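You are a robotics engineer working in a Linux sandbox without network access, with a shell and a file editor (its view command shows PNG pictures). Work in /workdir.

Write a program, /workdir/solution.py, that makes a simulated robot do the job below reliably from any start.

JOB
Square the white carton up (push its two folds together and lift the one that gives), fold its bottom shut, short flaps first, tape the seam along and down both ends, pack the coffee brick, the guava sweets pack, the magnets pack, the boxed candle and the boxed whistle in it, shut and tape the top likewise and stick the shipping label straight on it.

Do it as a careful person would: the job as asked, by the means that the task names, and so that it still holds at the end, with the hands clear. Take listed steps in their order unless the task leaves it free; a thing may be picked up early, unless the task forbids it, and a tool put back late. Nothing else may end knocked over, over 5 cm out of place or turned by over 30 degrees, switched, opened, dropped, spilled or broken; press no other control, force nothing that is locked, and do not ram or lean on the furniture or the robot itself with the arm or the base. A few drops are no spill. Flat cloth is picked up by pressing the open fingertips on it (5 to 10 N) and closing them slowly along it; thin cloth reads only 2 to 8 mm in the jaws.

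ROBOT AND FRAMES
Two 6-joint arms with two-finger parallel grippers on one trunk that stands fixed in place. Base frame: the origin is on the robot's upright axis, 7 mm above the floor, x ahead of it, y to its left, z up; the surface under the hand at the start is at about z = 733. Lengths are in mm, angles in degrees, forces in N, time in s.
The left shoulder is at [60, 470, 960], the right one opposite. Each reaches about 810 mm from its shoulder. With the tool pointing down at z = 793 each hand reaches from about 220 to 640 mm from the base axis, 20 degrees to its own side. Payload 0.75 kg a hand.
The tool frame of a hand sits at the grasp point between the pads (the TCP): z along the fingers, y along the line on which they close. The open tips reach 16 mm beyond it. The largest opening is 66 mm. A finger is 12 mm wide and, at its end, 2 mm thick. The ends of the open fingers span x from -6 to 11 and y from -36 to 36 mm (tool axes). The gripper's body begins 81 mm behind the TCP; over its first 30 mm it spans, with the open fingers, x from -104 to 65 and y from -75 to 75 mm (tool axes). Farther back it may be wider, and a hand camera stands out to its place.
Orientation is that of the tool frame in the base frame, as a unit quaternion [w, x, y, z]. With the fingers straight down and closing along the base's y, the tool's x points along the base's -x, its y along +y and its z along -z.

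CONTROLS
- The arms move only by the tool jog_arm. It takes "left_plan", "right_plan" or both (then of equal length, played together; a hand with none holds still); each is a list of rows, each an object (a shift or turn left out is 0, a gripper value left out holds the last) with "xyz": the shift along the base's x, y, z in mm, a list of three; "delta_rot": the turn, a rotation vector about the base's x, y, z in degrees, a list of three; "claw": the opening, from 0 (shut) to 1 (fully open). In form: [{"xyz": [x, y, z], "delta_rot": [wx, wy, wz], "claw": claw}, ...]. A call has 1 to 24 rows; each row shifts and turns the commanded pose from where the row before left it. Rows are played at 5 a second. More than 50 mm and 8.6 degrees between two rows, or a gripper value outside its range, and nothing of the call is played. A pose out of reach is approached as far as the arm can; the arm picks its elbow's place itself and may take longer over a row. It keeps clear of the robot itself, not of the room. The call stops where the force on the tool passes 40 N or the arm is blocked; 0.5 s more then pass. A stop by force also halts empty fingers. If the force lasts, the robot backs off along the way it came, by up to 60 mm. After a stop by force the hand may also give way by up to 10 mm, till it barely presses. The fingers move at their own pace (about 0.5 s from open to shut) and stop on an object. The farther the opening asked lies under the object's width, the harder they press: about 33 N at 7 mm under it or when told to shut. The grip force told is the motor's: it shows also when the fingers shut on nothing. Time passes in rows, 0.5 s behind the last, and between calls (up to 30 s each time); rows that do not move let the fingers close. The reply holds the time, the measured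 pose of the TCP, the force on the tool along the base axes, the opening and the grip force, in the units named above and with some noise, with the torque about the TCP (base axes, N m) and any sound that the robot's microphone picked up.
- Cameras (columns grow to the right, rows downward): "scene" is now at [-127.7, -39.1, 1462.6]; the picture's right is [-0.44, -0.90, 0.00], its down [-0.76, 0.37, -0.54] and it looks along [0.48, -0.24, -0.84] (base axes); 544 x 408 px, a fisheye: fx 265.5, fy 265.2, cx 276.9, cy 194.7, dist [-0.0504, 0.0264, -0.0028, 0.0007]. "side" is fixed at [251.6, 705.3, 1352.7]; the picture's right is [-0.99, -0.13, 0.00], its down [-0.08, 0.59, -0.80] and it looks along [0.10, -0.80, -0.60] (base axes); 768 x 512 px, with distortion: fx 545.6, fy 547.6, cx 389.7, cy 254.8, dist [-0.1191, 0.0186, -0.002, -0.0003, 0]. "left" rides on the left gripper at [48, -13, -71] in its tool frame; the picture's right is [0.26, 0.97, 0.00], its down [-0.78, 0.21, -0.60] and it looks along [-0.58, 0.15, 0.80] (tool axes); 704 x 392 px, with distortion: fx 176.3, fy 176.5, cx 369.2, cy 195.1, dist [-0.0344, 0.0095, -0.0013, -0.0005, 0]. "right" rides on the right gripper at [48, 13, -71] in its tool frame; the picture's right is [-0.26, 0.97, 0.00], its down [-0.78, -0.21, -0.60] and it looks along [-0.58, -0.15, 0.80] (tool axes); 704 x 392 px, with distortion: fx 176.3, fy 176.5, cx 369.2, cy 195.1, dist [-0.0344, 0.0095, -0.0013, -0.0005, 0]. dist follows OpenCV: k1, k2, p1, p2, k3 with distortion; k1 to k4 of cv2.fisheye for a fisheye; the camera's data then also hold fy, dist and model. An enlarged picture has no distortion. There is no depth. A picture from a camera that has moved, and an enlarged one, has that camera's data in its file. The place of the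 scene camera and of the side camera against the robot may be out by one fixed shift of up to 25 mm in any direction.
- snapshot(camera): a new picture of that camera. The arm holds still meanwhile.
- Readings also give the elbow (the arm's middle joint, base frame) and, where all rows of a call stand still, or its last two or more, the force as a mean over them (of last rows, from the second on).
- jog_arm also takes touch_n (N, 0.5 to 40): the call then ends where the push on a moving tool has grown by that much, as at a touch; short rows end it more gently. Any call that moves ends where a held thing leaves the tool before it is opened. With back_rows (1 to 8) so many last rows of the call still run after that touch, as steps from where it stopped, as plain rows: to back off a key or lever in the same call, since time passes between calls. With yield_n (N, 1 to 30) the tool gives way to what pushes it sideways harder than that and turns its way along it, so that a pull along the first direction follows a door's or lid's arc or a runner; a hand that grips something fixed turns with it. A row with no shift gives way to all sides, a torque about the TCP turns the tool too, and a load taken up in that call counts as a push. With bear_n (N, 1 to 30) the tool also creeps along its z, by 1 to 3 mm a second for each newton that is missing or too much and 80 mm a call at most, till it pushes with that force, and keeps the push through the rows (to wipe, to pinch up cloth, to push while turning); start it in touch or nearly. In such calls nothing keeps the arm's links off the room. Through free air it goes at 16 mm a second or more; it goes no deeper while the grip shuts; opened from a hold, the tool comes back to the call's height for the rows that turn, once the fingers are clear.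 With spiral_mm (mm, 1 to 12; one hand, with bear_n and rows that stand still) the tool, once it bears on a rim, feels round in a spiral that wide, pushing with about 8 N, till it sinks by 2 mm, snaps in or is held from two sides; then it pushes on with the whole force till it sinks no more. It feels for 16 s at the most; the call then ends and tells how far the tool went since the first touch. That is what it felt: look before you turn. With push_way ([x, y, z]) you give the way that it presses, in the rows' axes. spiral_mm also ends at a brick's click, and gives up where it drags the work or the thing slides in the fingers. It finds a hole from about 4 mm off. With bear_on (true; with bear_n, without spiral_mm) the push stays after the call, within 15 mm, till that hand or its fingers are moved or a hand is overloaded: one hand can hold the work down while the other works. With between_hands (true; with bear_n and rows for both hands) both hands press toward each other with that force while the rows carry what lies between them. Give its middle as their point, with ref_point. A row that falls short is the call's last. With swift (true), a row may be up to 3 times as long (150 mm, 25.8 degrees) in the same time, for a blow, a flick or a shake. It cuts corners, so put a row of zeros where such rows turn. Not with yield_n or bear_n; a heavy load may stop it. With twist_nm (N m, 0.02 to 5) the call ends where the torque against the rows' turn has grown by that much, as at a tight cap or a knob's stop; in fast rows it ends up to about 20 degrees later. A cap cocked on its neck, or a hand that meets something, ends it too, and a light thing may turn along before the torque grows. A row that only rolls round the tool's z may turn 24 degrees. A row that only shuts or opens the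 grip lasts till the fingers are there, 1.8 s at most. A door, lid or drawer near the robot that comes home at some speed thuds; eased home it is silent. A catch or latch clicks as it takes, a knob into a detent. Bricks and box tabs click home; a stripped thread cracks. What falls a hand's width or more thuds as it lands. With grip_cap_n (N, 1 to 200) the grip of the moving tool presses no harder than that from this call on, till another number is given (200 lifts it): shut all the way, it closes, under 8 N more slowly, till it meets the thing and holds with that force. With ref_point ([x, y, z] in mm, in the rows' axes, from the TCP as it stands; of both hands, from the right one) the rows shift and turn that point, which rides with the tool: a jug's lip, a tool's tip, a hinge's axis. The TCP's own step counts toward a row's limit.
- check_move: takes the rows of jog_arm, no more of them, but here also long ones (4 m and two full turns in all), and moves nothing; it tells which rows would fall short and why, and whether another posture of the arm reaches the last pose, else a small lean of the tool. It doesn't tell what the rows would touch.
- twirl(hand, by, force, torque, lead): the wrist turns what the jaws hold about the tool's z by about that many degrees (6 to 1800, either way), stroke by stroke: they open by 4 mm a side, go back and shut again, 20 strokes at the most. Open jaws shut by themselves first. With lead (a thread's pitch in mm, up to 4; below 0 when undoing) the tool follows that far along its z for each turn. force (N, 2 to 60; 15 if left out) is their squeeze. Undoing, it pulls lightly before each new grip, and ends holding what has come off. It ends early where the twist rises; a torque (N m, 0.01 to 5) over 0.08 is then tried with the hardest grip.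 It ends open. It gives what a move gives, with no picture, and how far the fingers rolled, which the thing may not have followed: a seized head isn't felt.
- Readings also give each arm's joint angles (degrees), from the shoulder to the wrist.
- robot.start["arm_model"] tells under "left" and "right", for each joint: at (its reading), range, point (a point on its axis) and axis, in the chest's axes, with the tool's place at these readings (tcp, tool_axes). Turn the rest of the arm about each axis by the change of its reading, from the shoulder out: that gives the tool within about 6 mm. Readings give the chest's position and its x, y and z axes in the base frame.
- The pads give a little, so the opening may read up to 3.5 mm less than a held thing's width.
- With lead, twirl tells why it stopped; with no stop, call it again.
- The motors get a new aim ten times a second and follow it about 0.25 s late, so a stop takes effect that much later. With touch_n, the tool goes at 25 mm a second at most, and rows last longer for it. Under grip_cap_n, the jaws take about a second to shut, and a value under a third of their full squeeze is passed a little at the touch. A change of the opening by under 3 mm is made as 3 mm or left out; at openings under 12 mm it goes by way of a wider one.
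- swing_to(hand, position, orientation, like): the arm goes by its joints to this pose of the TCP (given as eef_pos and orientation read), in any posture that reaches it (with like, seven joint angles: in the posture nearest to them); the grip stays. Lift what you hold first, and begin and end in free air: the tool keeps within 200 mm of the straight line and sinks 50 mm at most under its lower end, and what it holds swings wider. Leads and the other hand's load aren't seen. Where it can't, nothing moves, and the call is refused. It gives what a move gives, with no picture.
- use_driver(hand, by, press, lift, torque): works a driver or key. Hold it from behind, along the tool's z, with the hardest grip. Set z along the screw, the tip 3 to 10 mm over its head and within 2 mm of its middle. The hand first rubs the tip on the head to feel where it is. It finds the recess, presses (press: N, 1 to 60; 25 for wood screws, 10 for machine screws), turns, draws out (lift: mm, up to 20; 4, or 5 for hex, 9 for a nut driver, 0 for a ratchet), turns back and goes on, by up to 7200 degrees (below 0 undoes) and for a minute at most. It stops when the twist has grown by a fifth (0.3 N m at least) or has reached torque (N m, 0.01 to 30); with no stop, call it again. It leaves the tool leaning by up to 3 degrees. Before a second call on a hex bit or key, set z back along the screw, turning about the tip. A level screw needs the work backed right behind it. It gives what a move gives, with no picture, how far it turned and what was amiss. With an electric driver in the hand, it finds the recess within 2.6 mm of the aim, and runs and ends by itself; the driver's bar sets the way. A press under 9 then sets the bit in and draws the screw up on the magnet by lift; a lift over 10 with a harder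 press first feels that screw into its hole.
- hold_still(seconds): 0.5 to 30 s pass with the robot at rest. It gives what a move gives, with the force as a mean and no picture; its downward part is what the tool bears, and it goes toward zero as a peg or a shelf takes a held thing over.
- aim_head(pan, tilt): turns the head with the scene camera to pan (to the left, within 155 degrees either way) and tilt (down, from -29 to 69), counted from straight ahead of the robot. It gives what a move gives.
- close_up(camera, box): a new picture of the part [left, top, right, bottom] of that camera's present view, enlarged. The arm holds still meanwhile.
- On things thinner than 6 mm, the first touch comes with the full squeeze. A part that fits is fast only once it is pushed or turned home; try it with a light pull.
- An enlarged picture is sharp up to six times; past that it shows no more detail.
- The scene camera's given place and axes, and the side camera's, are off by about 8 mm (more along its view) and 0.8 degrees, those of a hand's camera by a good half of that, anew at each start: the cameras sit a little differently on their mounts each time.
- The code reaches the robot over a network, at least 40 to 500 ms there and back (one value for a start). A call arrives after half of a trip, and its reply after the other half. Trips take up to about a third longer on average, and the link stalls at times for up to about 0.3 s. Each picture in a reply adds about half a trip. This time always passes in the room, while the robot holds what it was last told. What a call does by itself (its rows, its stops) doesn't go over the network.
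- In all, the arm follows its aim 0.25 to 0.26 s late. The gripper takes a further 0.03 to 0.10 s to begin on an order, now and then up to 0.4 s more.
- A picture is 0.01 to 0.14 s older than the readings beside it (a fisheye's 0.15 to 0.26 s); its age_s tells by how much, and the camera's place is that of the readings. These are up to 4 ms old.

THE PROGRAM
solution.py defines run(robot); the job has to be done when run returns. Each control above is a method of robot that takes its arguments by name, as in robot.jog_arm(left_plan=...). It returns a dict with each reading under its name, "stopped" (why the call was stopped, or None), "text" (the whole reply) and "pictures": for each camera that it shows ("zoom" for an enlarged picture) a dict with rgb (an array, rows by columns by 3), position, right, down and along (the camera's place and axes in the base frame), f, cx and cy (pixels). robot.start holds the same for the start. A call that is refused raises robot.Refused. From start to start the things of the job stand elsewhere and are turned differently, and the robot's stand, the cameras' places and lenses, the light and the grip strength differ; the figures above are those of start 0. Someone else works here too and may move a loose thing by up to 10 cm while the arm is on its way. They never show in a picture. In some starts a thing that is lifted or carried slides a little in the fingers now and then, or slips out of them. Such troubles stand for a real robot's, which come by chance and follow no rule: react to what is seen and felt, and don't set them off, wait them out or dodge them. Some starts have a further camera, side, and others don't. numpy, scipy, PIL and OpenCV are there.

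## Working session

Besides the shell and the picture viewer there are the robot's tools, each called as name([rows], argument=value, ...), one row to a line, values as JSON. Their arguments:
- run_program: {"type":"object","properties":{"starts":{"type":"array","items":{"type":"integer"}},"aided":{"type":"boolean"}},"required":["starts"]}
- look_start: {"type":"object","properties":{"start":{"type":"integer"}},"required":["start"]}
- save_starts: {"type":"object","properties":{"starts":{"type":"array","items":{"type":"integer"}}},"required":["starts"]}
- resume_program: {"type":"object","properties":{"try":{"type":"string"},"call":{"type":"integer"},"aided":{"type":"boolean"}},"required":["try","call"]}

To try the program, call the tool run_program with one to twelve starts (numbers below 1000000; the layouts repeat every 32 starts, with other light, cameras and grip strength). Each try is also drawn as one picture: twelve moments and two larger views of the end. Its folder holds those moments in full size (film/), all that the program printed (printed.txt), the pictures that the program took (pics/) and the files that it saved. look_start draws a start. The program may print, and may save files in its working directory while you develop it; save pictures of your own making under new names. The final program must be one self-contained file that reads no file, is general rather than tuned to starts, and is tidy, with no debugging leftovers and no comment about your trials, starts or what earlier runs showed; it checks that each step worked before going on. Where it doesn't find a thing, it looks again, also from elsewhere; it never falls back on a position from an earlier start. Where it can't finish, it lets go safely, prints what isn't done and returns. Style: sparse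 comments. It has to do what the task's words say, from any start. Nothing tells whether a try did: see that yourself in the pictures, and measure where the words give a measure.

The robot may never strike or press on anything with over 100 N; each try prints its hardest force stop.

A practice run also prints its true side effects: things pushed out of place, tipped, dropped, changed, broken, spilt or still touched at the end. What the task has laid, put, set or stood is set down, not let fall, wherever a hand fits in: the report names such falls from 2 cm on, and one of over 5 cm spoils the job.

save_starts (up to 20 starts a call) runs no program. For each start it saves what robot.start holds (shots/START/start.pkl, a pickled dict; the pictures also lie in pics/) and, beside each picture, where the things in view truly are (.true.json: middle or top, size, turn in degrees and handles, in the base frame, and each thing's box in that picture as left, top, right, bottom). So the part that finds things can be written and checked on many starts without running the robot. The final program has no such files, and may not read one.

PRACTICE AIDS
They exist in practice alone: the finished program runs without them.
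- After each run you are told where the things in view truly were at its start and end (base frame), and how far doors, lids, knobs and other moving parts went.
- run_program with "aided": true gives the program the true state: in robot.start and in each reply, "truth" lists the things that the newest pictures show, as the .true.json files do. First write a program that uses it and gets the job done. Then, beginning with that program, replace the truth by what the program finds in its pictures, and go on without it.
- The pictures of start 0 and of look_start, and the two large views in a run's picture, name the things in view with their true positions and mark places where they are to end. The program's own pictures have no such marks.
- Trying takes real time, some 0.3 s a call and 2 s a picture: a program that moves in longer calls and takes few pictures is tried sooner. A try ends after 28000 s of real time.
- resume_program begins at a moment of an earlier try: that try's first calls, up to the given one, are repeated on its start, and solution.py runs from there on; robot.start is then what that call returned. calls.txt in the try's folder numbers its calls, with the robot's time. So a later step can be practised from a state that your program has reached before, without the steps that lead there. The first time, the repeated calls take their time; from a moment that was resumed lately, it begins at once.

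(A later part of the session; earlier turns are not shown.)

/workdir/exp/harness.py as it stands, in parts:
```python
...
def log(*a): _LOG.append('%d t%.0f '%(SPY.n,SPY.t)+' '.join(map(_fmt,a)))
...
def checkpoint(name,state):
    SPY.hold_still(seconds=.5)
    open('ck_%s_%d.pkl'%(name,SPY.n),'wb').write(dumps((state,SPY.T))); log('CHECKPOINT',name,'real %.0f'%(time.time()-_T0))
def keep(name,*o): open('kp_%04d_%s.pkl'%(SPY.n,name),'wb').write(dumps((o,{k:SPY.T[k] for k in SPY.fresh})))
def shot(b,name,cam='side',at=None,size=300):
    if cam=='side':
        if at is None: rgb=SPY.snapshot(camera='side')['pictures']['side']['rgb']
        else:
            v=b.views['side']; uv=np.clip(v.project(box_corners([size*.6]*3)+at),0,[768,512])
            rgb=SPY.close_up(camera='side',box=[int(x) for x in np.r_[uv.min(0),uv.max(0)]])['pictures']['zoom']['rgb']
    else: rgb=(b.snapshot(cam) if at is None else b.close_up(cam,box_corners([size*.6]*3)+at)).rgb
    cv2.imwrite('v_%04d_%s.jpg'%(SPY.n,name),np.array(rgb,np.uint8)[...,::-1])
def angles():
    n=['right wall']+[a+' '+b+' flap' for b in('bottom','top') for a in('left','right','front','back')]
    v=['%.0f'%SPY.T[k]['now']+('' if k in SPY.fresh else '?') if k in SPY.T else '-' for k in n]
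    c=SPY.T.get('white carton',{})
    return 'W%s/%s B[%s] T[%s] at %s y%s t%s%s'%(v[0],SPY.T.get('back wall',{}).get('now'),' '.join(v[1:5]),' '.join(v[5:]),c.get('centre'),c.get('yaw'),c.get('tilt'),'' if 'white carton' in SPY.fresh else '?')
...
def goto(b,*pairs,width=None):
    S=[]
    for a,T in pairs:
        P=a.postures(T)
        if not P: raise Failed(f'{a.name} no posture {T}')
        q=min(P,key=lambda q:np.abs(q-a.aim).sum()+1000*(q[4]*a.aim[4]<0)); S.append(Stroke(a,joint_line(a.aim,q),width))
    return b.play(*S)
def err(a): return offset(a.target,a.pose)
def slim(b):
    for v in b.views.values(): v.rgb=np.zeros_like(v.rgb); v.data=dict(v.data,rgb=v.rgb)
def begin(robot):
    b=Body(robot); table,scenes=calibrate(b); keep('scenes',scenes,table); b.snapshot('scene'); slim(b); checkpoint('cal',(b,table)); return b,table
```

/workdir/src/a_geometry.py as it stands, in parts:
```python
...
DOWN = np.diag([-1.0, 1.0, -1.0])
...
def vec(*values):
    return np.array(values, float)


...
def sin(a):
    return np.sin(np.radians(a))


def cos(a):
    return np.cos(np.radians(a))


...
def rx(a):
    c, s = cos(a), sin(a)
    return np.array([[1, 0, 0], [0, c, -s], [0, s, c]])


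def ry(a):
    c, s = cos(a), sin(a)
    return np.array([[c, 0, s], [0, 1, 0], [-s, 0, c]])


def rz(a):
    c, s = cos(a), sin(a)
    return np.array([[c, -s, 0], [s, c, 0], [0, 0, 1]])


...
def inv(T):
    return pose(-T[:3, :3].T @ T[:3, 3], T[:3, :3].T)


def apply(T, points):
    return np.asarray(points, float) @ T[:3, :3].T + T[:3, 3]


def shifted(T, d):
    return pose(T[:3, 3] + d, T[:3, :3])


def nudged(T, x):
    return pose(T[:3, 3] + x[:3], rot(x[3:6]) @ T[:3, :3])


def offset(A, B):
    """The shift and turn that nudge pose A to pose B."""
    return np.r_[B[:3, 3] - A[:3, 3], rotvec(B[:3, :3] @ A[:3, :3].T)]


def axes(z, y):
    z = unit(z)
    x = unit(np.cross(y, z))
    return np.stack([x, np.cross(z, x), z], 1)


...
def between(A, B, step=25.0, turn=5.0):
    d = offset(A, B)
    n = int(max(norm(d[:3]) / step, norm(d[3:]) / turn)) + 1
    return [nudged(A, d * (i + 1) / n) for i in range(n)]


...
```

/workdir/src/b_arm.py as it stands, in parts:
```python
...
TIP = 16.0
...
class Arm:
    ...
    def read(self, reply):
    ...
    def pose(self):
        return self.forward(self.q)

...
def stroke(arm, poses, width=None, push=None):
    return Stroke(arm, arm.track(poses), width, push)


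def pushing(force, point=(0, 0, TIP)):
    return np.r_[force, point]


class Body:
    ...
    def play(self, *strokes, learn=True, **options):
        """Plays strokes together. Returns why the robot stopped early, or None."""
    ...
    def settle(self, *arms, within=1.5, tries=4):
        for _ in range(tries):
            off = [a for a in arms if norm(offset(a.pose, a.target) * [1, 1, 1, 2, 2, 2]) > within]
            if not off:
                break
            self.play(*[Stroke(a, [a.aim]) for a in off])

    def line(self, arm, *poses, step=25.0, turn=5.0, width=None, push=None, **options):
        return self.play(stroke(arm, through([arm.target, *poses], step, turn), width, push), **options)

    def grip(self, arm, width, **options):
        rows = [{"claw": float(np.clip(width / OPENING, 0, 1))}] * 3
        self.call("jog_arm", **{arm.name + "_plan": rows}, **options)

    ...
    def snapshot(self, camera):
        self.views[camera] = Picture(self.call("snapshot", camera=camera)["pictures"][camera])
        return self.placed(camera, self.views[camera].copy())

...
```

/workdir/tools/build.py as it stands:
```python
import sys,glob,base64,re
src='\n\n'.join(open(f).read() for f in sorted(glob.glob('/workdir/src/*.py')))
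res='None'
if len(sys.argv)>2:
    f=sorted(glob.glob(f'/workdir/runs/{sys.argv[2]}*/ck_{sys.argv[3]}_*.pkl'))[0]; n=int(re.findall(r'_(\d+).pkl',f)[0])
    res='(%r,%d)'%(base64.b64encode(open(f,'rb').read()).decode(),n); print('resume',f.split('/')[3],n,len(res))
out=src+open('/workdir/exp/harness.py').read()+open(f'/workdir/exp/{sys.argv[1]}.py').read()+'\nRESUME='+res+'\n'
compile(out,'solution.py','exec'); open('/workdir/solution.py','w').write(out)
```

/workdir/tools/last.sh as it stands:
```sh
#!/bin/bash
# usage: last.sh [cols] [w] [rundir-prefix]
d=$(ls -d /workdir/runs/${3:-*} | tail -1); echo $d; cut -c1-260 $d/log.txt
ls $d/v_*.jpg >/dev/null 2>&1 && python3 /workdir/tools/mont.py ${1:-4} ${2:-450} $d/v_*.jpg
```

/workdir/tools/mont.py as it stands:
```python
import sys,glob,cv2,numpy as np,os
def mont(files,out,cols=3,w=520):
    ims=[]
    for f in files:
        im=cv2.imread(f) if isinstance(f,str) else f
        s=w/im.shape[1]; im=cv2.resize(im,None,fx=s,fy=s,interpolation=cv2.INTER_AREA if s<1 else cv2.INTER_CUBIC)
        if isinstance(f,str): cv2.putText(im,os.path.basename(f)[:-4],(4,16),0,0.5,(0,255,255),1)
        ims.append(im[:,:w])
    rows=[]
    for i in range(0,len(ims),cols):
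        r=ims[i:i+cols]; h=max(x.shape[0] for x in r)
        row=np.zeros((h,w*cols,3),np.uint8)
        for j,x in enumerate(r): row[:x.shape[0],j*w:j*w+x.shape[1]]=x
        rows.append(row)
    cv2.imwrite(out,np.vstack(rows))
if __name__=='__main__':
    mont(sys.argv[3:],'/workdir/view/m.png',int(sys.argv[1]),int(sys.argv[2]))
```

View /workdir/view/m.png

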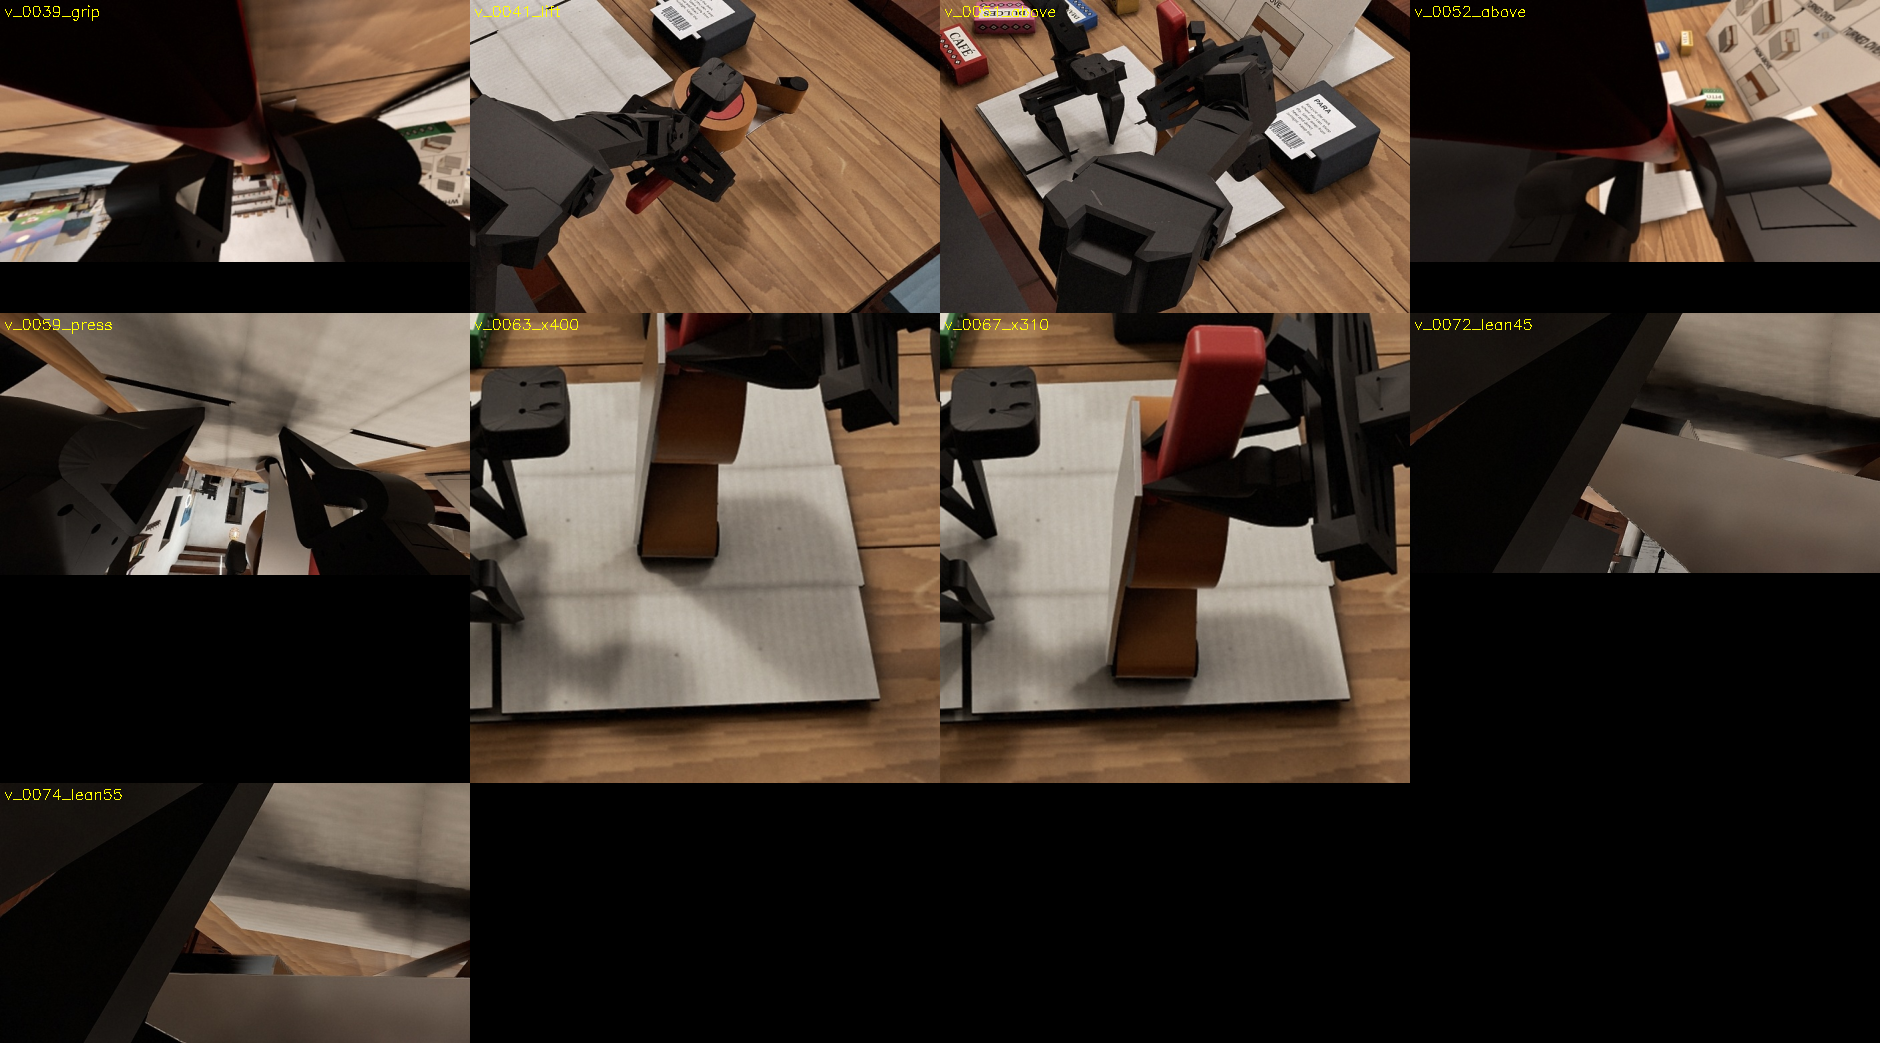

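View /workdir/runs/012_start4/film.png

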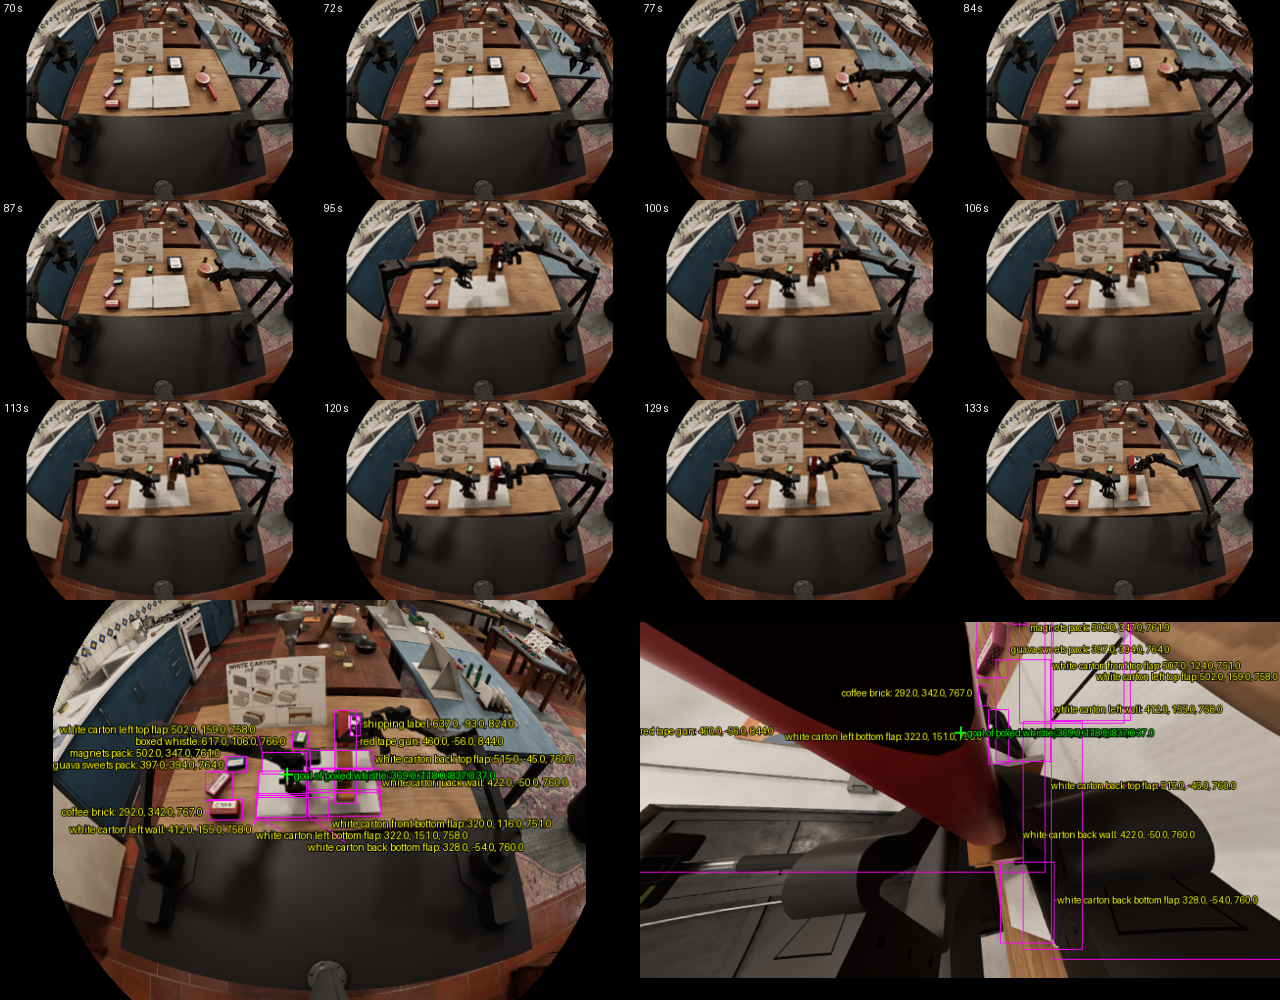

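```bash
cd /workdir && cat >> exp/harness.py <<'E'
def gun(R,tag=''):
    g=SPY.T['red tape gun']; h=g.get('handles',[g['centre']])[0]
    log(tag,'gun' if 'red tape gun' in SPY.fresh else 'gun?',apply(inv(R.pose),g['centre']),apply(inv(R.pose),h),'w',R.width,'err',err(R),'F',R.force,*[(k,SPY.T[k]) for k in SPY.fresh if 'tape' in k and 'gun' not in k])
E
cat > exp/e8.py <<'E'
def main(robot,st):
    b,table,grasp=st
    L,R=b.arms
    ROLLER=vec(141,-52,29); top=table+25
    def at(p,lean): return pose(p,axes(-Y,X)@rz(-lean))@pose(-ROLLER)@grasp
    b.snapshot('left')
    shot(b,'rolled','left',vec(370,-60,775),110)
    b.line(R,at([310,-60,top+30],-11),step=8,learn=False); gun(R,'up'); shot(b,'up','left',vec(370,-60,775),110)
    for lean,d in((-11,18),(-45,10),(-70,8),(33,12)):
        b.line(R,at([390,-60,top+30],lean)); b.line(R,at([390,-60,top-d],lean),step=5,learn=False); SPY.hold_still(seconds=1); b.snapshot('scene'); gun(R,'press%d'%lean)
        b.line(R,at([350,-60,top-d],lean),step=4,learn=False); gun(R,'drag')
        b.line(R,at([350,-60,top+20],lean),step=6,learn=False); gun(R,'up'); shot(b,'up%d'%lean,'left',vec(370,-60,775),110)
E
python3 tools/build.py e8 012 rolled
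```

```text
resume 012_start4 68 1898091
```

resume_program(try="012_start4", call=68, aided=true)

```text
start 4: the program ran to its end; ended at 146 s after 15 calls; force stops 0; side effects: order carton back is still touched; order carton back bottom is still touched; order gun is still touched; picture: runs/013_start4/film.png
truly, at the start (base frame, mm): white carton middle [412.0, 122.0, 751.0], turned -87.0 degrees; coffee brick middle [292.0, 342.0, 767.0], turned -87.0 degrees; white carton inside top [368.0, 120.0, 837.0], turned -87.0 degrees; guava sweets pack middle [397.0, 394.0, 764.0], turned 153.0 degrees; magnets pack middle [502.0, 347.0, 761.0], turned 97.0 degrees; boxed candle middle [602.0, 362.0, 768.0], turned 78.0 degrees; boxed whistle middle [617.0, 106.0, 766.0], turned 170.0 degrees; shipping label middle [637.0, -93.0, 824.0], turned -87.0 degrees; white carton left wall middle [411.0, 157.0, 757.0], turned to 2.0 degrees (shut 90.0, open 0.0); white carton left top flap middle [501.0, 161.0, 757.0], turned to 0.0 degrees (shut 90.0, open 0.0); white carton left bottom flap middle [321.0, 153.0, 757.0], turned to 0.0 degrees (shut 90.0, open 0.0); white carton front top flap middle [506.0, 126.0, 751.0], turned to 0.0 degrees (shut 90.0, open 0.0); white carton front bottom flap middle [319.0, 118.0, 751.0], turned to 0.0 degrees (shut 90.0, open 0.0); red tape gun middle [471.0, -307.0, 778.0], turned 13.0 degrees; leaflet middle [807.0, 215.0, 881.0], turned -87.0 degrees
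truly, at the end (base frame, mm): coffee brick middle [292.0, 342.0, 767.0], turned -87.0 degrees; white carton inside top [369.0, 118.0, 837.0], turned -87.0 degrees; guava sweets pack middle [397.0, 394.0, 764.0], turned 153.0 degrees; magnets pack middle [502.0, 347.0, 761.0], turned 97.0 degrees; boxed candle middle [602.0, 362.0, 768.0], turned 78.0 degrees; boxed whistle middle [617.0, 106.0, 766.0], turned 170.0 degrees; shipping label middle [637.0, -93.0, 824.0], turned -87.0 degrees; red tape gun middle [325.0, -47.0, 908.0], turned 8.0 degrees; white carton front bottom flap middle [319.0, 116.0, 751.0], turned to 0.0 degrees (shut 90.0, open 0.0); white carton left wall middle [412.0, 155.0, 757.0], turned to 2.0 degrees (shut 90.0, open 0.0); white carton left bottom flap middle [322.0, 151.0, 757.0], turned to 0.0 degrees (shut 90.0, open 0.0); white carton back wall middle [421.0, -50.0, 760.0], turned to 178.0 degrees (shut 90.0, open 0.0); white carton back bottom flap middle [328.0, -54.0, 760.0], turned to 0.5 degrees (shut 90.0, open 0.0); white carton front top flap middle [507.0, 125.0, 751.0], turned to 0.0 degrees (shut 90.0, open 0.0); white carton left top flap middle [501.0, 160.0, 757.0], turned to 0.0 degrees (shut 90.0, open 0.0); white carton back top flap middle [515.0, -45.0, 760.0], turned to 0.0 degrees (shut 90.0, open 0.0)
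truly, parts that move: white carton left wall turns from 90 (shut) to 0 (open) degrees: 2 at the start, 2 to 2 on the way, 2 at the end; white carton left top flap turns from 90 (shut) to 0 (open) degrees: 0 at the start, 0 to 0 on the way, 0 at the end; white carton left bottom flap turns from 90 (shut) to 0 (open) degrees: 0 at the start, 0 to 0 on the way, 0 at the end; white carton front top flap turns from 90 (shut) to 0 (open) degrees: 0 at the start, 0 to 0 on the way, 0 at the end; white carton front bottom flap turns from 90 (shut) to 0 (open) degrees: 0 at the start, 0 to 0 on the way, 0 at the end; white carton right wall turns from 90 (shut) to 0 (open) degrees: 2 at the start, 2 to 2 on the way, 2 at the end; white carton right bottom flap turns from 90 (shut) to 0 (open) degrees: -0 at the start, -0.1 to -0 on the way, -0.1 at the end; white carton right top flap turns from 90 (shut) to 0 (open) degrees: -0 at the start, -0 to -0 on the way, -0 at the end
<run_path>.Failed: the right arm does not reach
```

```bash
cd /workdir && tools/last.sh 3 600 | grep -v ' W2'
```

```text
/workdir/runs/013_start4
71 t127 up gun [-35.4  14.9  28.5] [ 36.3  -2.7 -31.3] w 21.70 err [-0.7 -1.2 -2.2 -0.2  0.6  0.4] F [ 0.1 -0.5 -7.7]
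76 t133 press-11 gun [-36.2  14.5  27.6] [ 37.9  -2.  -30.1] w 21.70 err [ 3.7  2.7 20.4  2.2 -0.6 -0.7] F [ 1.3 -1.  11.9]
77 t137 drag gun [-36.3  14.6  26.3] [ 38.2  -2.  -30.3] w 21.70 err [ 4.9  2.7 20.3  1.9 -1.9  0.2] F [5.5 3.9 5.3]
78 t139 up gun [-35.8  14.6  27.6] [ 38.4  -2.3 -30.3] w 21.70 err [-1.6  0.8 -3.4 -0.2  0.3  0.3] F [ 0.2  0.7 -8.9]
83 t146 press-45 gun [-35.7  14.5  26.3] [ 38.3  -2.6 -31.4] w 21.70 err [-0.7  2.9  8.4  0.7 -2.1  1. ] F [-0.8  0.2  4. ]
83 t146 
 line 670, in main|b.line(R,at([350,-60,top-d],lean),step=4,learn=False); gun(R,'drag')|
 line 334, in line|return self.play(stroke(arm, through([arm.target, *poses], step, turn), width, push), **options)|
 line 269, in stroke|return Stroke(arm, arm.track(poses), width, push)|
 line 257, in __init__|raise Failed(f"the {arm.name} arm does not reach")|<run_path>.Failed: the right arm does not reach
83 t146 END real 33
```

View /workdir/view/m.png

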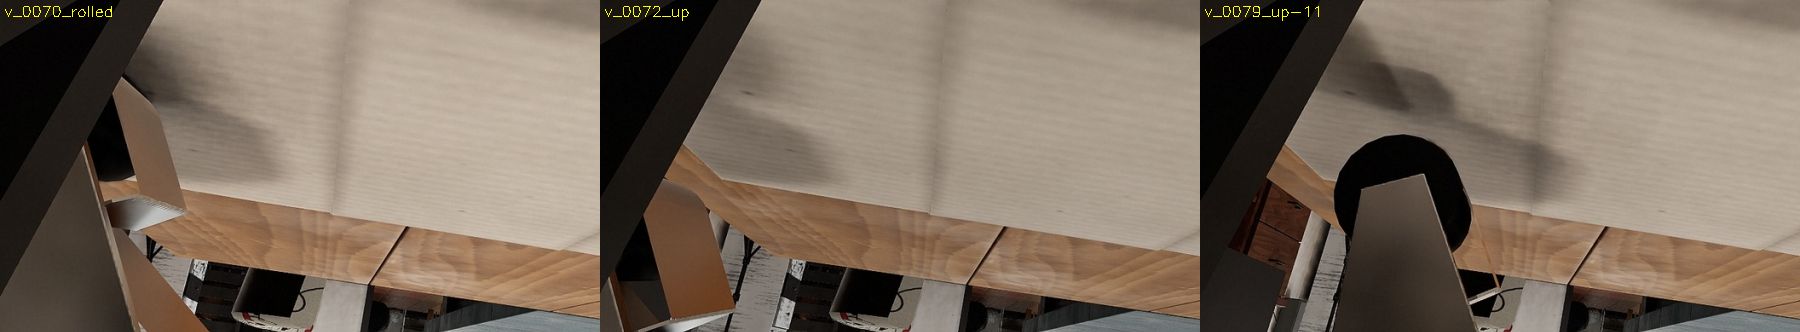

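```bash
cd /workdir && python3 - <<'E'
s=open('exp/harness.py').read()
s=s.replace("    SPY.hold_still(seconds=.5)\n    open('ck","    SPY.hold_still(seconds=.5); slim(state[0])\n    open('ck")
open('exp/harness.py','w').write(s)
E
cat > exp/e8.py <<'E'
def main(robot,st):
    b,table=st or begin(robot)
    L,R=b.arms
    b.snapshot('scene')
    g=SPY.T['red tape gun']; G=pose([*g['centre'][:2],table],rz(g['yaw'])); log(g)
    W=pose([*SPY.T['left wall']['centre'][:2],table+24],rz(SPY.T['white carton']['yaw']+90))
    grasp=pose([-44,-17,15],ry(-34)@DOWN)@pose([-3.5,0,-6.6])
    goto(b,(R,shifted(G@grasp,90*Z)),width=50); b.line(R,G@grasp,step=15); b.settle(R)
    b.grip(R,0); R.load=(4,apply(inv(grasp),[20,-5,25]))
    b.line(R,shifted(G@grasp,190*Z),step=15)
    grasp=pose([-44,-17,15],ry(-36)@DOWN)@pose([-3.5,0,-6.6])
    ROLLER=vec(141,-52,29)
    def at(x,z,lean): return W@pose([x,0,z],axes(-Y,X)@rz(-lean))@pose(-ROLLER)@grasp
    goto(b,(R,at(20,70,-11)),(L,W@pose([-20,78,80],rx(-35)@rz(-90)@DOWN)))
    b.play(stroke(R,between(R.target,at(20,20,-11),10)),stroke(L,between(L.target,shifted(L.target,-80*Z),10)))
    b.play(stroke(L,[L.target],push=pushing(-8*Z))); b.snapshot('left'); log(err(L),L.force)
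    checkpoint('above',(b,table,grasp,W))
    for lean,d in((-11,12),(-45,10),(15,12)):
        b.line(R,at(20,25,lean)); b.line(R,at(20,-d,lean),step=5,learn=False); SPY.hold_still(seconds=1); b.snapshot('scene'); gun(R,'press%d'%lean)
        b.line(R,at(-30,-d,lean),step=4,learn=False); gun(R,'drag'); shot(b,'drag%d'%lean,'left',apply(W,[-20,0,0]),70)
        b.line(R,at(-30,20,lean),step=6,learn=False); gun(R,'up'); shot(b,'up%d'%lean,'left',apply(W,[-20,0,0]),70)
E
python3 tools/build.py e8 011_start1 cal
```

```text
resume 011_start1 34 27275
```

resume_program(try="011_start1", call=34, aided=true)

```text
start 1: the program ran to its end; ended at 72 s after 2 calls; force stops 0; side effects: none; picture: runs/014_start1/film.png
truly, at the start (base frame, mm): white carton middle [433.0, -7.0, 745.0], turned -100.0 degrees; coffee brick middle [365.0, 309.0, 761.0], turned -56.0 degrees; white carton inside top [389.0, 1.0, 831.0], turned -100.0 degrees; guava sweets pack middle [524.0, 325.0, 758.0], turned 149.0 degrees; magnets pack middle [521.0, 165.0, 755.0], turned 177.0 degrees; boxed candle middle [633.0, 269.0, 762.0], turned 73.0 degrees; boxed whistle middle [641.0, 83.0, 760.0], turned -138.0 degrees; shipping label middle [708.0, -240.0, 818.0], turned -105.0 degrees; white carton back bottom flap middle [311.0, -158.0, 754.0], turned to 0.0 degrees (shut 90.0, open 0.0); white carton left bottom flap middle [350.0, 43.0, 752.0], turned to 0.0 degrees (shut 90.0, open 0.0); white carton right bottom flap middle [309.0, -193.0, 748.0], turned to -0.0 degrees (shut 90.0, open 0.0); white carton left wall middle [438.0, 28.0, 752.0], turned to 2.0 degrees (shut 90.0, open 0.0); white carton front bottom flap middle [340.0, 9.0, 745.0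], turned to 0.0 degrees (shut 90.0, open 0.0); white carton back wall middle [404.0, -174.0, 754.0], turned to 178.0 degrees (shut 90.0, open 0.0); white carton right wall middle [398.0, -209.0, 748.0], turned to 2.0 degrees (shut 90.0, open 0.0); white carton left top flap middle [527.0, 13.0, 752.0], turned to 0.0 degrees (shut 90.0, open 0.0)
truly, at the end (base frame, mm): white carton middle [433.0, -7.0, 745.0], turned -100.0 degrees; coffee brick middle [365.0, 309.0, 761.0], turned -56.0 degrees; white carton inside top [389.0, 1.0, 831.0], turned -100.0 degrees; guava sweets pack middle [524.0, 325.0, 758.0], turned 149.0 degrees; magnets pack middle [521.0, 165.0, 755.0], turned 177.0 degrees; boxed candle middle [633.0, 269.0, 762.0], turned 73.0 degrees; boxed whistle middle [641.0, 83.0, 760.0], turned -138.0 degrees; shipping label middle [708.0, -240.0, 818.0], turned -105.0 degrees; red tape gun middle [473.0, -392.0, 772.0], turned 13.0 degrees; white carton right top flap middle [487.0, -224.0, 748.0], turned to -0.0 degrees (shut 90.0, open 0.0); white carton right wall middle [398.0, -209.0, 748.0], turned to 2.0 degrees (shut 90.0, open 0.0); white carton back top flap middle [496.0, -190.0, 754.0], turned to 0.0 degrees (shut 90.0, open 0.0); white carton back wall middle [404.0, -174.0, 754.0], turned to 178.0 degrees (shut 90.0, open 0.0); white carton right bottom flap middle [309.0, -193.0, 748.0], turned to -0.0 degrees (shut 90.0, open 0.0); white carton back bottom flap middle [311.0, -158.0, 754.0], turned to 0.0 degrees (shut 90.0, open 0.0); label feeder middle [733.0, -246.0, 780.0], turned -105.0 degrees
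truly, parts that move: white carton back bottom flap turns from 90 (shut) to 0 (open) degrees: 0 at the start, 0 to 0 on the way, 0 at the end; white carton left bottom flap turns from 90 (shut) to 0 (open) degrees: 0 at the start, 0 to 0 on the way, 0 at the end; white carton right bottom flap turns from 90 (shut) to 0 (open) degrees: -0 at the start, -0 to -0 on the way, -0 at the end; white carton left wall turns from 90 (shut) to 0 (open) degrees: 2 at the start, 2 to 2 on the way, 2 at the end; white carton front bottom flap turns from 90 (shut) to 0 (open) degrees: 0 at the start, 0 to 0 on the way, 0 at the end; white carton back wall turns from 90 (shut) to 0 (open) degrees: 178 at the start, 178 to 178 on the way, 178 at the end; white carton right wall turns from 90 (shut) to 0 (open) degrees: 2 at the start, 2 to 2 on the way, 2 at the end; white carton left top flap turns from 90 (shut) to 0 (open) degrees: 0 at the start, 0 to 0 on the way, 0 at the end
<run_path>.Failed: the right arm does not reach
```

```bash
cd /workdir && tools/last.sh 3 600 | grep -v ' W2'
```

```text
/workdir/runs/014_start1
35 t67 {'name': 'red tape gun', 'centre': [473.0, -392.0, 772.0], 'size': [307.0, 125.0, 58.0], 'yaw': 13.0, 'tilt': 0, 'foot_top_z': [743.0, 801.0], 'handles': [[386.0, -430.0, 772.0]]}
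36 t72 
 line 667, in main|goto(b,(R,shifted(G@grasp,90*Z)),width=50); b.line(R,G@grasp,step=15); b.settle(R)|
 line 334, in line|return self.play(stroke(arm, through([arm.target, *poses], step, turn), width, push), **options)|
 line 269, in stroke|return Stroke(arm, arm.track(poses), width, push)|
 line 257, in __init__|raise Failed(f"the {arm.name} arm does not reach")|<run_path>.Failed: the right arm does not reach
36 t72 END real 4
```

View /workdir/view/m.png

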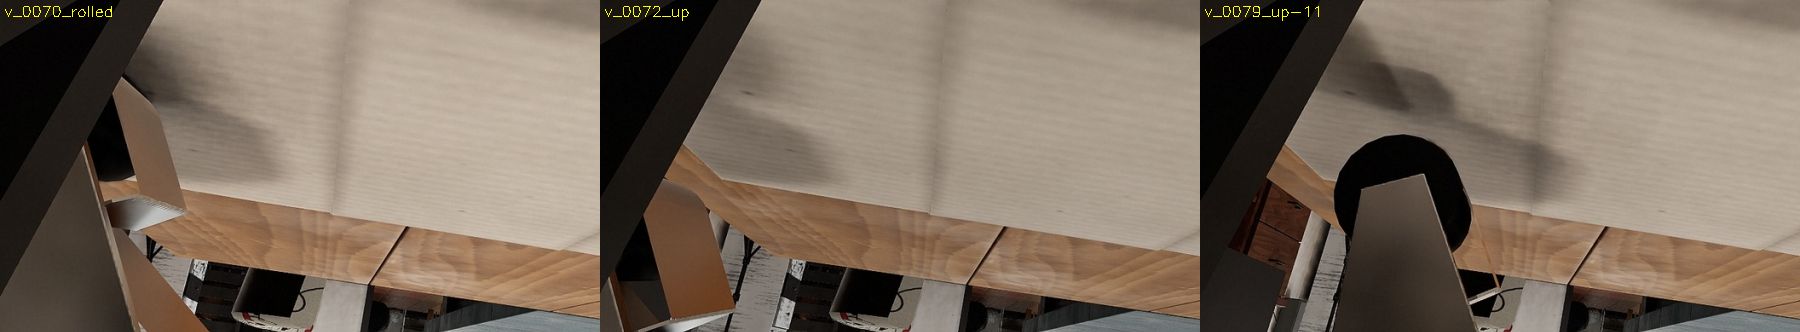

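```bash
cd /workdir && sed -i 's#^ls \$d/v_#rm -f /workdir/view/m.png; ls $d/v_#' tools/last.sh && python3 - <<'E'
s=open('exp/e8.py').read()
s=s.replace("ry(-34)@DOWN","ry(-5)@DOWN").replace("b.grip(R,0); R.load","log(R.q); b.grip(R,0,grip_cap_n=15); R.load")
s=s.replace("    b.line(R,shifted(G@grasp,190*Z),step=15)\n","    b.line(R,nudged(G@grasp,vec(0,0,190,0,-25,0)),step=15); b.grip(R,0,grip_cap_n=200); b.snapshot('scene'); gun(R)\n")
open('exp/e8.py','w').write(s)
E
python3 tools/build.py e8 011_start1 cal
```

```text
resume 011_start1 34 27275
```

resume_program(try="011_start1", call=34, aided=true)

```text
start 1: the program ran to its end; ended at 102 s after 22 calls; force stops 0; side effects: order carton left is still touched; order carton left bottom is still touched; order gun is still touched; picture: runs/015_start1/film.png
truly, at the start (base frame, mm): white carton middle [433.0, -7.0, 745.0], turned -100.0 degrees; coffee brick middle [365.0, 309.0, 761.0], turned -56.0 degrees; white carton inside top [389.0, 1.0, 831.0], turned -100.0 degrees; guava sweets pack middle [524.0, 325.0, 758.0], turned 149.0 degrees; magnets pack middle [521.0, 165.0, 755.0], turned 177.0 degrees; boxed candle middle [633.0, 269.0, 762.0], turned 73.0 degrees; boxed whistle middle [641.0, 83.0, 760.0], turned -138.0 degrees; shipping label middle [708.0, -240.0, 818.0], turned -105.0 degrees; white carton back bottom flap middle [311.0, -158.0, 754.0], turned to 0.0 degrees (shut 90.0, open 0.0); white carton left bottom flap middle [350.0, 43.0, 752.0], turned to 0.0 degrees (shut 90.0, open 0.0); white carton right bottom flap middle [309.0, -193.0, 748.0], turned to -0.0 degrees (shut 90.0, open 0.0); white carton left wall middle [438.0, 28.0, 752.0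], turned to 2.0 degrees (shut 90.0, open 0.0); white carton front bottom flap middle [340.0, 9.0, 745.0], turned to 0.0 degrees (shut 90.0, open 0.0); white carton back wall middle [404.0, -174.0, 754.0], turned to 178.0 degrees (shut 90.0, open 0.0); white carton right wall middle [398.0, -209.0, 748.0], turned to 2.0 degrees (shut 90.0, open 0.0); white carton left top flap middle [527.0, 13.0, 752.0], turned to 0.0 degrees (shut 90.0, open 0.0)
truly, at the end (base frame, mm): white carton middle [433.0, -7.0, 745.0], turned -100.0 degrees; coffee brick middle [365.0, 309.0, 761.0], turned -56.0 degrees; white carton inside top [389.0, 1.0, 831.0], turned -100.0 degrees; guava sweets pack middle [524.0, 325.0, 758.0], turned 149.0 degrees; magnets pack middle [521.0, 165.0, 755.0], turned 177.0 degrees; boxed candle middle [633.0, 269.0, 762.0], turned 73.0 degrees; boxed whistle middle [641.0, 83.0, 760.0], turned -138.0 degrees; shipping label middle [708.0, -240.0, 818.0], turned -105.0 degrees; red tape gun middle [432.0, 26.0, 923.0], turned -31.0 degrees; white carton left wall middle [439.0, 28.0, 751.0], turned to 2.0 degrees (shut 90.0, open 0.0); white carton left bottom flap middle [350.0, 43.0, 751.0], turned to 0.2 degrees (shut 90.0, open 0.0); white carton left top flap middle [527.0, 12.0, 751.0], turned to 0.0 degrees (shut 90.0, open 0.0); white carton front bottom flap middle [340.0, 9.0, 745.0], turned to 0.0 degrees (shut 90.0, open 0.0); white carton front top flap middle [525.0, -23.0, 745.0], turned to 0.0 degrees (shut 90.0, open 0.0); white carton back wall middle [404.0, -174.0, 755.0], turned to 178.0 degrees (shut 90.0, open 0.0); white carton back bottom flap middle [311.0, -158.0, 755.0], turned to 0.0 degrees (shut 90.0, open 0.0)
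truly, parts that move: white carton back bottom flap turns from 90 (shut) to 0 (open) degrees: 0 at the start, 0 to 0 on the way, 0 at the end; white carton left bottom flap turns from 90 (shut) to 0 (open) degrees: 0 at the start, 0 to 0.2 on the way, 0.2 at the end; white carton right bottom flap turns from 90 (shut) to 0 (open) degrees: -0 at the start, -0 to -0 on the way, -0 at the end; white carton left wall turns from 90 (shut) to 0 (open) degrees: 2 at the start, 2 to 2 on the way, 2 at the end; white carton front bottom flap turns from 90 (shut) to 0 (open) degrees: 0 at the start, 0 to 0 on the way, 0 at the end; white carton back wall turns from 90 (shut) to 0 (open) degrees: 178 at the start, 178 to 178 on the way, 178 at the end; white carton right wall turns from 90 (shut) to 0 (open) degrees: 2 at the start, 2 to 2 on the way, 2 at the end; white carton left top flap turns from 90 (shut) to 0 (open) degrees: 0 at the start, 0 to 0 on the way, 0 at the end
<run_path>.Failed: the right arm does not reach
```

```bash
cd /workdir && tools/last.sh 3 600 | grep -v ' W2'
```

```text
/workdir/runs/015_start1
35 t67 {'name': 'red tape gun', 'centre': [473.0, -392.0, 772.0], 'size': [307.0, 125.0, 58.0], 'yaw': 13.0, 'tilt': 0, 'foot_top_z': [743.0, 801.0], 'handles': [[386.0, -430.0, 772.0]]}
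38 t74 [  7.6  26.1 117.8   0.9  31.2  -6.1]
42 t80  gun [-44.3  18.8  18.4] [ 32.5   2.1 -35.6] w 21.80 err [ 0.7  2.   0.2 -0.   0.1  0.3] F [ 2.3  0.2 -9.7]
47 t91 [-0.3 -0.9  2.1 -0.2  0.  -0.2] [-4.6  5.2 14.7]
48 t92 CHECKPOINT above real 30
52 t97 press-11 gun [-42.8  17.3  20.7] [ 35.    0.7 -30.8] w 21.80 err [-0.3  2.6 14.1  1.2 -0.8 -0. ] F [-0.7 -0.4  4.4]
53 t100 drag gun [-43.7  17.3  20.1] [ 35.4  -0.2 -30.6] w 21.80 err [ 3.4  0.2 14.2  1.  -1.6 -0.1] F [5.2 5.3 2. ]
55 t102 up gun [-43.3  16.7  20.8] [ 35.4  -0.2 -30.2] w 21.80 err [ 0.5 -0.5 -9.1 -0.7  0.7 -0.1] F [ 0.2  0.7 -8.2]
56 t102 
 line 678, in main|b.line(R,at(20,25,lean)); b.line(R,at(20,-d,lean),step=5,learn=False); SPY.hold_still(seconds=1); b.snapshot('|
 line 334, in line|return self.play(stroke(arm, through([arm.target, *poses], step, turn), width, push), **options)|
 line 269, in stroke|return Stroke(arm, arm.track(poses), width, push)|
 line 257, in __init__|raise Failed(f"the {arm.name} arm does not reach")|<run_path>.Failed: the right arm does not reach
56 t102 END real 48
```

View /workdir/view/m.png

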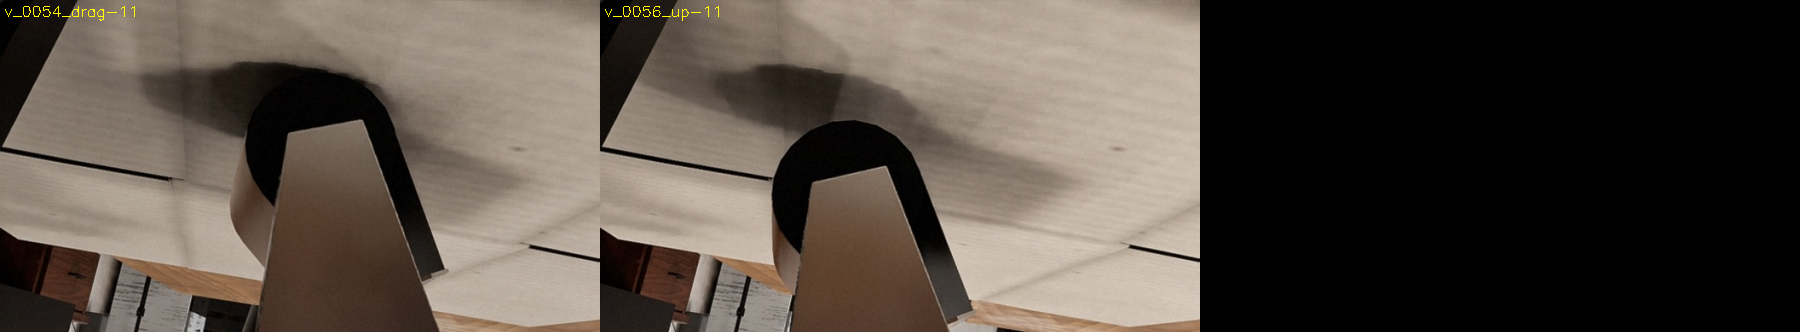

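```bash
cd /workdir
cat > exp/e9.py <<'E'
def tipat(F,side,p,t,cam_up=False,roll=0):
    # fingertips at p in F, hand leaning outward by t, camera below unless cam_up
    return F@pose(p,rx(-side*t)@rz(-side*90+180*cam_up)@DOWN@rz(roll))@pose([-3,0,-TIP])
def both(b,A,B,step=15,**kw):
    L,R=b.arms; n=max(len(between(L.target,A,step)),len(between(R.target,B,step)))
    return b.play(*[stroke(a,[nudged(a.target,offset(a.target,T)*(i+1)/n) for i in range(n)]) for a,T in((L,A),(R,B))],**kw)
def main(robot,st):
    b,table=st or begin(robot)
    L,R=b.arms
    b.snapshot('scene')
    c=SPY.T['white carton']; F=pose([*c['centre'][:2],table],rz(c['yaw']+90)); mid=apply(F,[0,0,80])
    def rep(t): log(t,angles(),err(L)[:3],err(R)[:3],L.force,R.force)
    lp=lambda y,z,t: tipat(F,1,[0,y,z],t); rp=lambda y,z,t: tipat(F,-1,[0,y,z],t)
    goto(b,(L,lp(140,70,25)),(R,rp(-312,70,40)),width=66)
    both(b,lp(140,6,25),rp(-312,6,40),10); b.settle(L,R); rep('down')
    both(b,lp(128,5,25),rp(-294,5,40),4,learn=False); rep('touch')
    def arc(a):
        u=vec(-cos(a),sin(a)); n=vec(-sin(a),-cos(a)); p=vec(-120,4)+u*170+n*4
        p=p+np.array([np.interp(a,[2,20,60,90],[-2,2,0,-4]),np.interp(a,[2,20,60,90],[-1,-14,-20,-20])])
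        return rp(*p,np.interp(a,[2,30,60],[40,65,75]))
    a0=2
    for a in (8,14,22,35,50,65):
        b.play(stroke(R,[arc(t) for t in np.linspace(a0,a,6)[1:]]),learn=False); a0=a; rep(a)
    both(b,lp(118,45,65),R.target,learn=False); rep('left up')
    b.play(stroke(L,between(L.target,lp(126,45,70))),stroke(R,[arc(t) for t in np.linspace(65,90,6)[1:]]),learn=False); rep(90)
    shot(b,'a90','side',mid,500)
    checkpoint('sq',(b,table,F))
    for a in (90,105,120,135):
        if a>90:
            both(b,lp(126-41*cos(a)/sin(a),45,75),rp(-126-146*cos(a),146*sin(a),80),10,learn=False); rep(a)
        both(b,L.target,shifted(R.target,-F[:3,1]*(110 if a==90 else 40+(a-90)*2)),10); b.snapshot('scene'); rep('released')
        SPY.hold_still(seconds=8); rep('later')
        shot(b,'rel%d'%a,'side',mid,500)
        if SPY.T['right wall']['now']>85: break
E
python3 tools/build.py e9 011_start1 cal
```

```text
resume 011_start1 34 27275
```

resume_program(try="011_start1", call=34, aided=true)

```text
start 1: the program ran to its end; ended at 155 s after 38 calls; force stops 0; side effects: none; picture: runs/016_start1/film.png
truly, at the start (base frame, mm): white carton middle [433.0, -7.0, 745.0], turned -100.0 degrees; coffee brick middle [365.0, 309.0, 761.0], turned -56.0 degrees; white carton inside top [389.0, 1.0, 831.0], turned -100.0 degrees; guava sweets pack middle [524.0, 325.0, 758.0], turned 149.0 degrees; magnets pack middle [521.0, 165.0, 755.0], turned 177.0 degrees; boxed candle middle [633.0, 269.0, 762.0], turned 73.0 degrees; boxed whistle middle [641.0, 83.0, 760.0], turned -138.0 degrees; shipping label middle [708.0, -240.0, 818.0], turned -105.0 degrees; white carton back bottom flap middle [311.0, -158.0, 754.0], turned to 0.0 degrees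 (shut 90.0, open 0.0); white carton left bottom flap middle [350.0, 43.0, 752.0], turned to 0.0 degrees (shut 90.0, open 0.0); white carton right bottom flap middle [309.0, -193.0, 748.0], turned to -0.0 degrees (shut 90.0, open 0.0); white carton left wall middle [438.0, 28.0, 752.0], turned to 2.0 degrees (shut 90.0, open 0.0); white carton front bottom flap middle [340.0, 9.0, 745.0], turned to 0.0 degrees (shut 90.0, open 0.0); white carton back wall middle [404.0, -174.0, 754.0], turned to 178.0 degrees (shut 90.0, open 0.0); white carton right wall middle [398.0, -209.0, 748.0], turned to 2.0 degrees (shut 90.0, open 0.0); white carton left top flap middle [527.0, 13.0, 752.0], turned to 0.0 degrees (shut 90.0, open 0.0)
truly, at the end (base frame, mm): white carton middle [433.0, -6.0, 745.0], turned -100.0 degrees; coffee brick middle [365.0, 309.0, 761.0], turned -56.0 degrees; white carton inside top [389.0, 2.0, 831.0], turned -100.0 degrees; guava sweets pack middle [524.0, 325.0, 758.0], turned 149.0 degrees; magnets pack middle [521.0, 166.0, 755.0], turned 176.0 degrees; boxed candle middle [633.0, 269.0, 762.0], turned 73.0 degrees; boxed whistle middle [641.0, 83.0, 760.0], turned -138.0 degrees; shipping label middle [708.0, -240.0, 818.0], turned -105.0 degrees; white carton back wall middle [403.0, -173.0, 754.0], turned to 178.0 degrees (shut 90.0, open 0.0); white carton right wall middle [397.0, -208.0, 748.0], turned to 2.0 degrees (shut 90.0, open 0.0); white carton back top flap middle [496.0, -190.0, 754.0], turned to 0.0 degrees (shut 90.0, open 0.0); white carton back bottom flap middle [311.0, -157.0, 754.0], turned to 0.0 degrees (shut 90.0, open 0.0); white carton right top flap middle [486.0, -224.0, 748.0], turned to -0.0 degrees (shut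 90.0, open 0.0); white carton right bottom flap middle [309.0, -192.0, 748.0], turned to -0.0 degrees (shut 90.0, open 0.0); white carton left wall middle [439.0, 29.0, 752.0], turned to 2.0 degrees (shut 90.0, open 0.0); white carton left top flap middle [528.0, 13.0, 752.0], turned to 0.0 degrees (shut 90.0, open 0.0)
truly, parts that move: white carton back bottom flap turns from 90 (shut) to 0 (open) degrees: 0 at the start, 0 to 0 on the way, 0 at the end; white carton left bottom flap turns from 90 (shut) to 0 (open) degrees: 0 at the start, 0 to 0 on the way, 0 at the end; white carton right bottom flap turns from 90 (shut) to 0 (open) degrees: -0 at the start, -0 to -0 on the way, -0 at the end; white carton left wall turns from 90 (shut) to 0 (open) degrees: 2 at the start, 2 to 2 on the way, 2 at the end; white carton front bottom flap turns from 90 (shut) to 0 (open) degrees: 0 at the start, 0 to 0 on the way, -0 at the end; white carton back wall turns from 90 (shut) to 0 (open) degrees: 178 at the start, 178 to 178 on the way, 178 at the end; white carton right wall turns from 90 (shut) to 0 (open) degrees: 2 at the start, 2 to 2 on the way, 2 at the end; white carton left top flap turns from 90 (shut) to 0 (open) degrees: 0 at the start, 0 to 0 on the way, 0 at the end
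```

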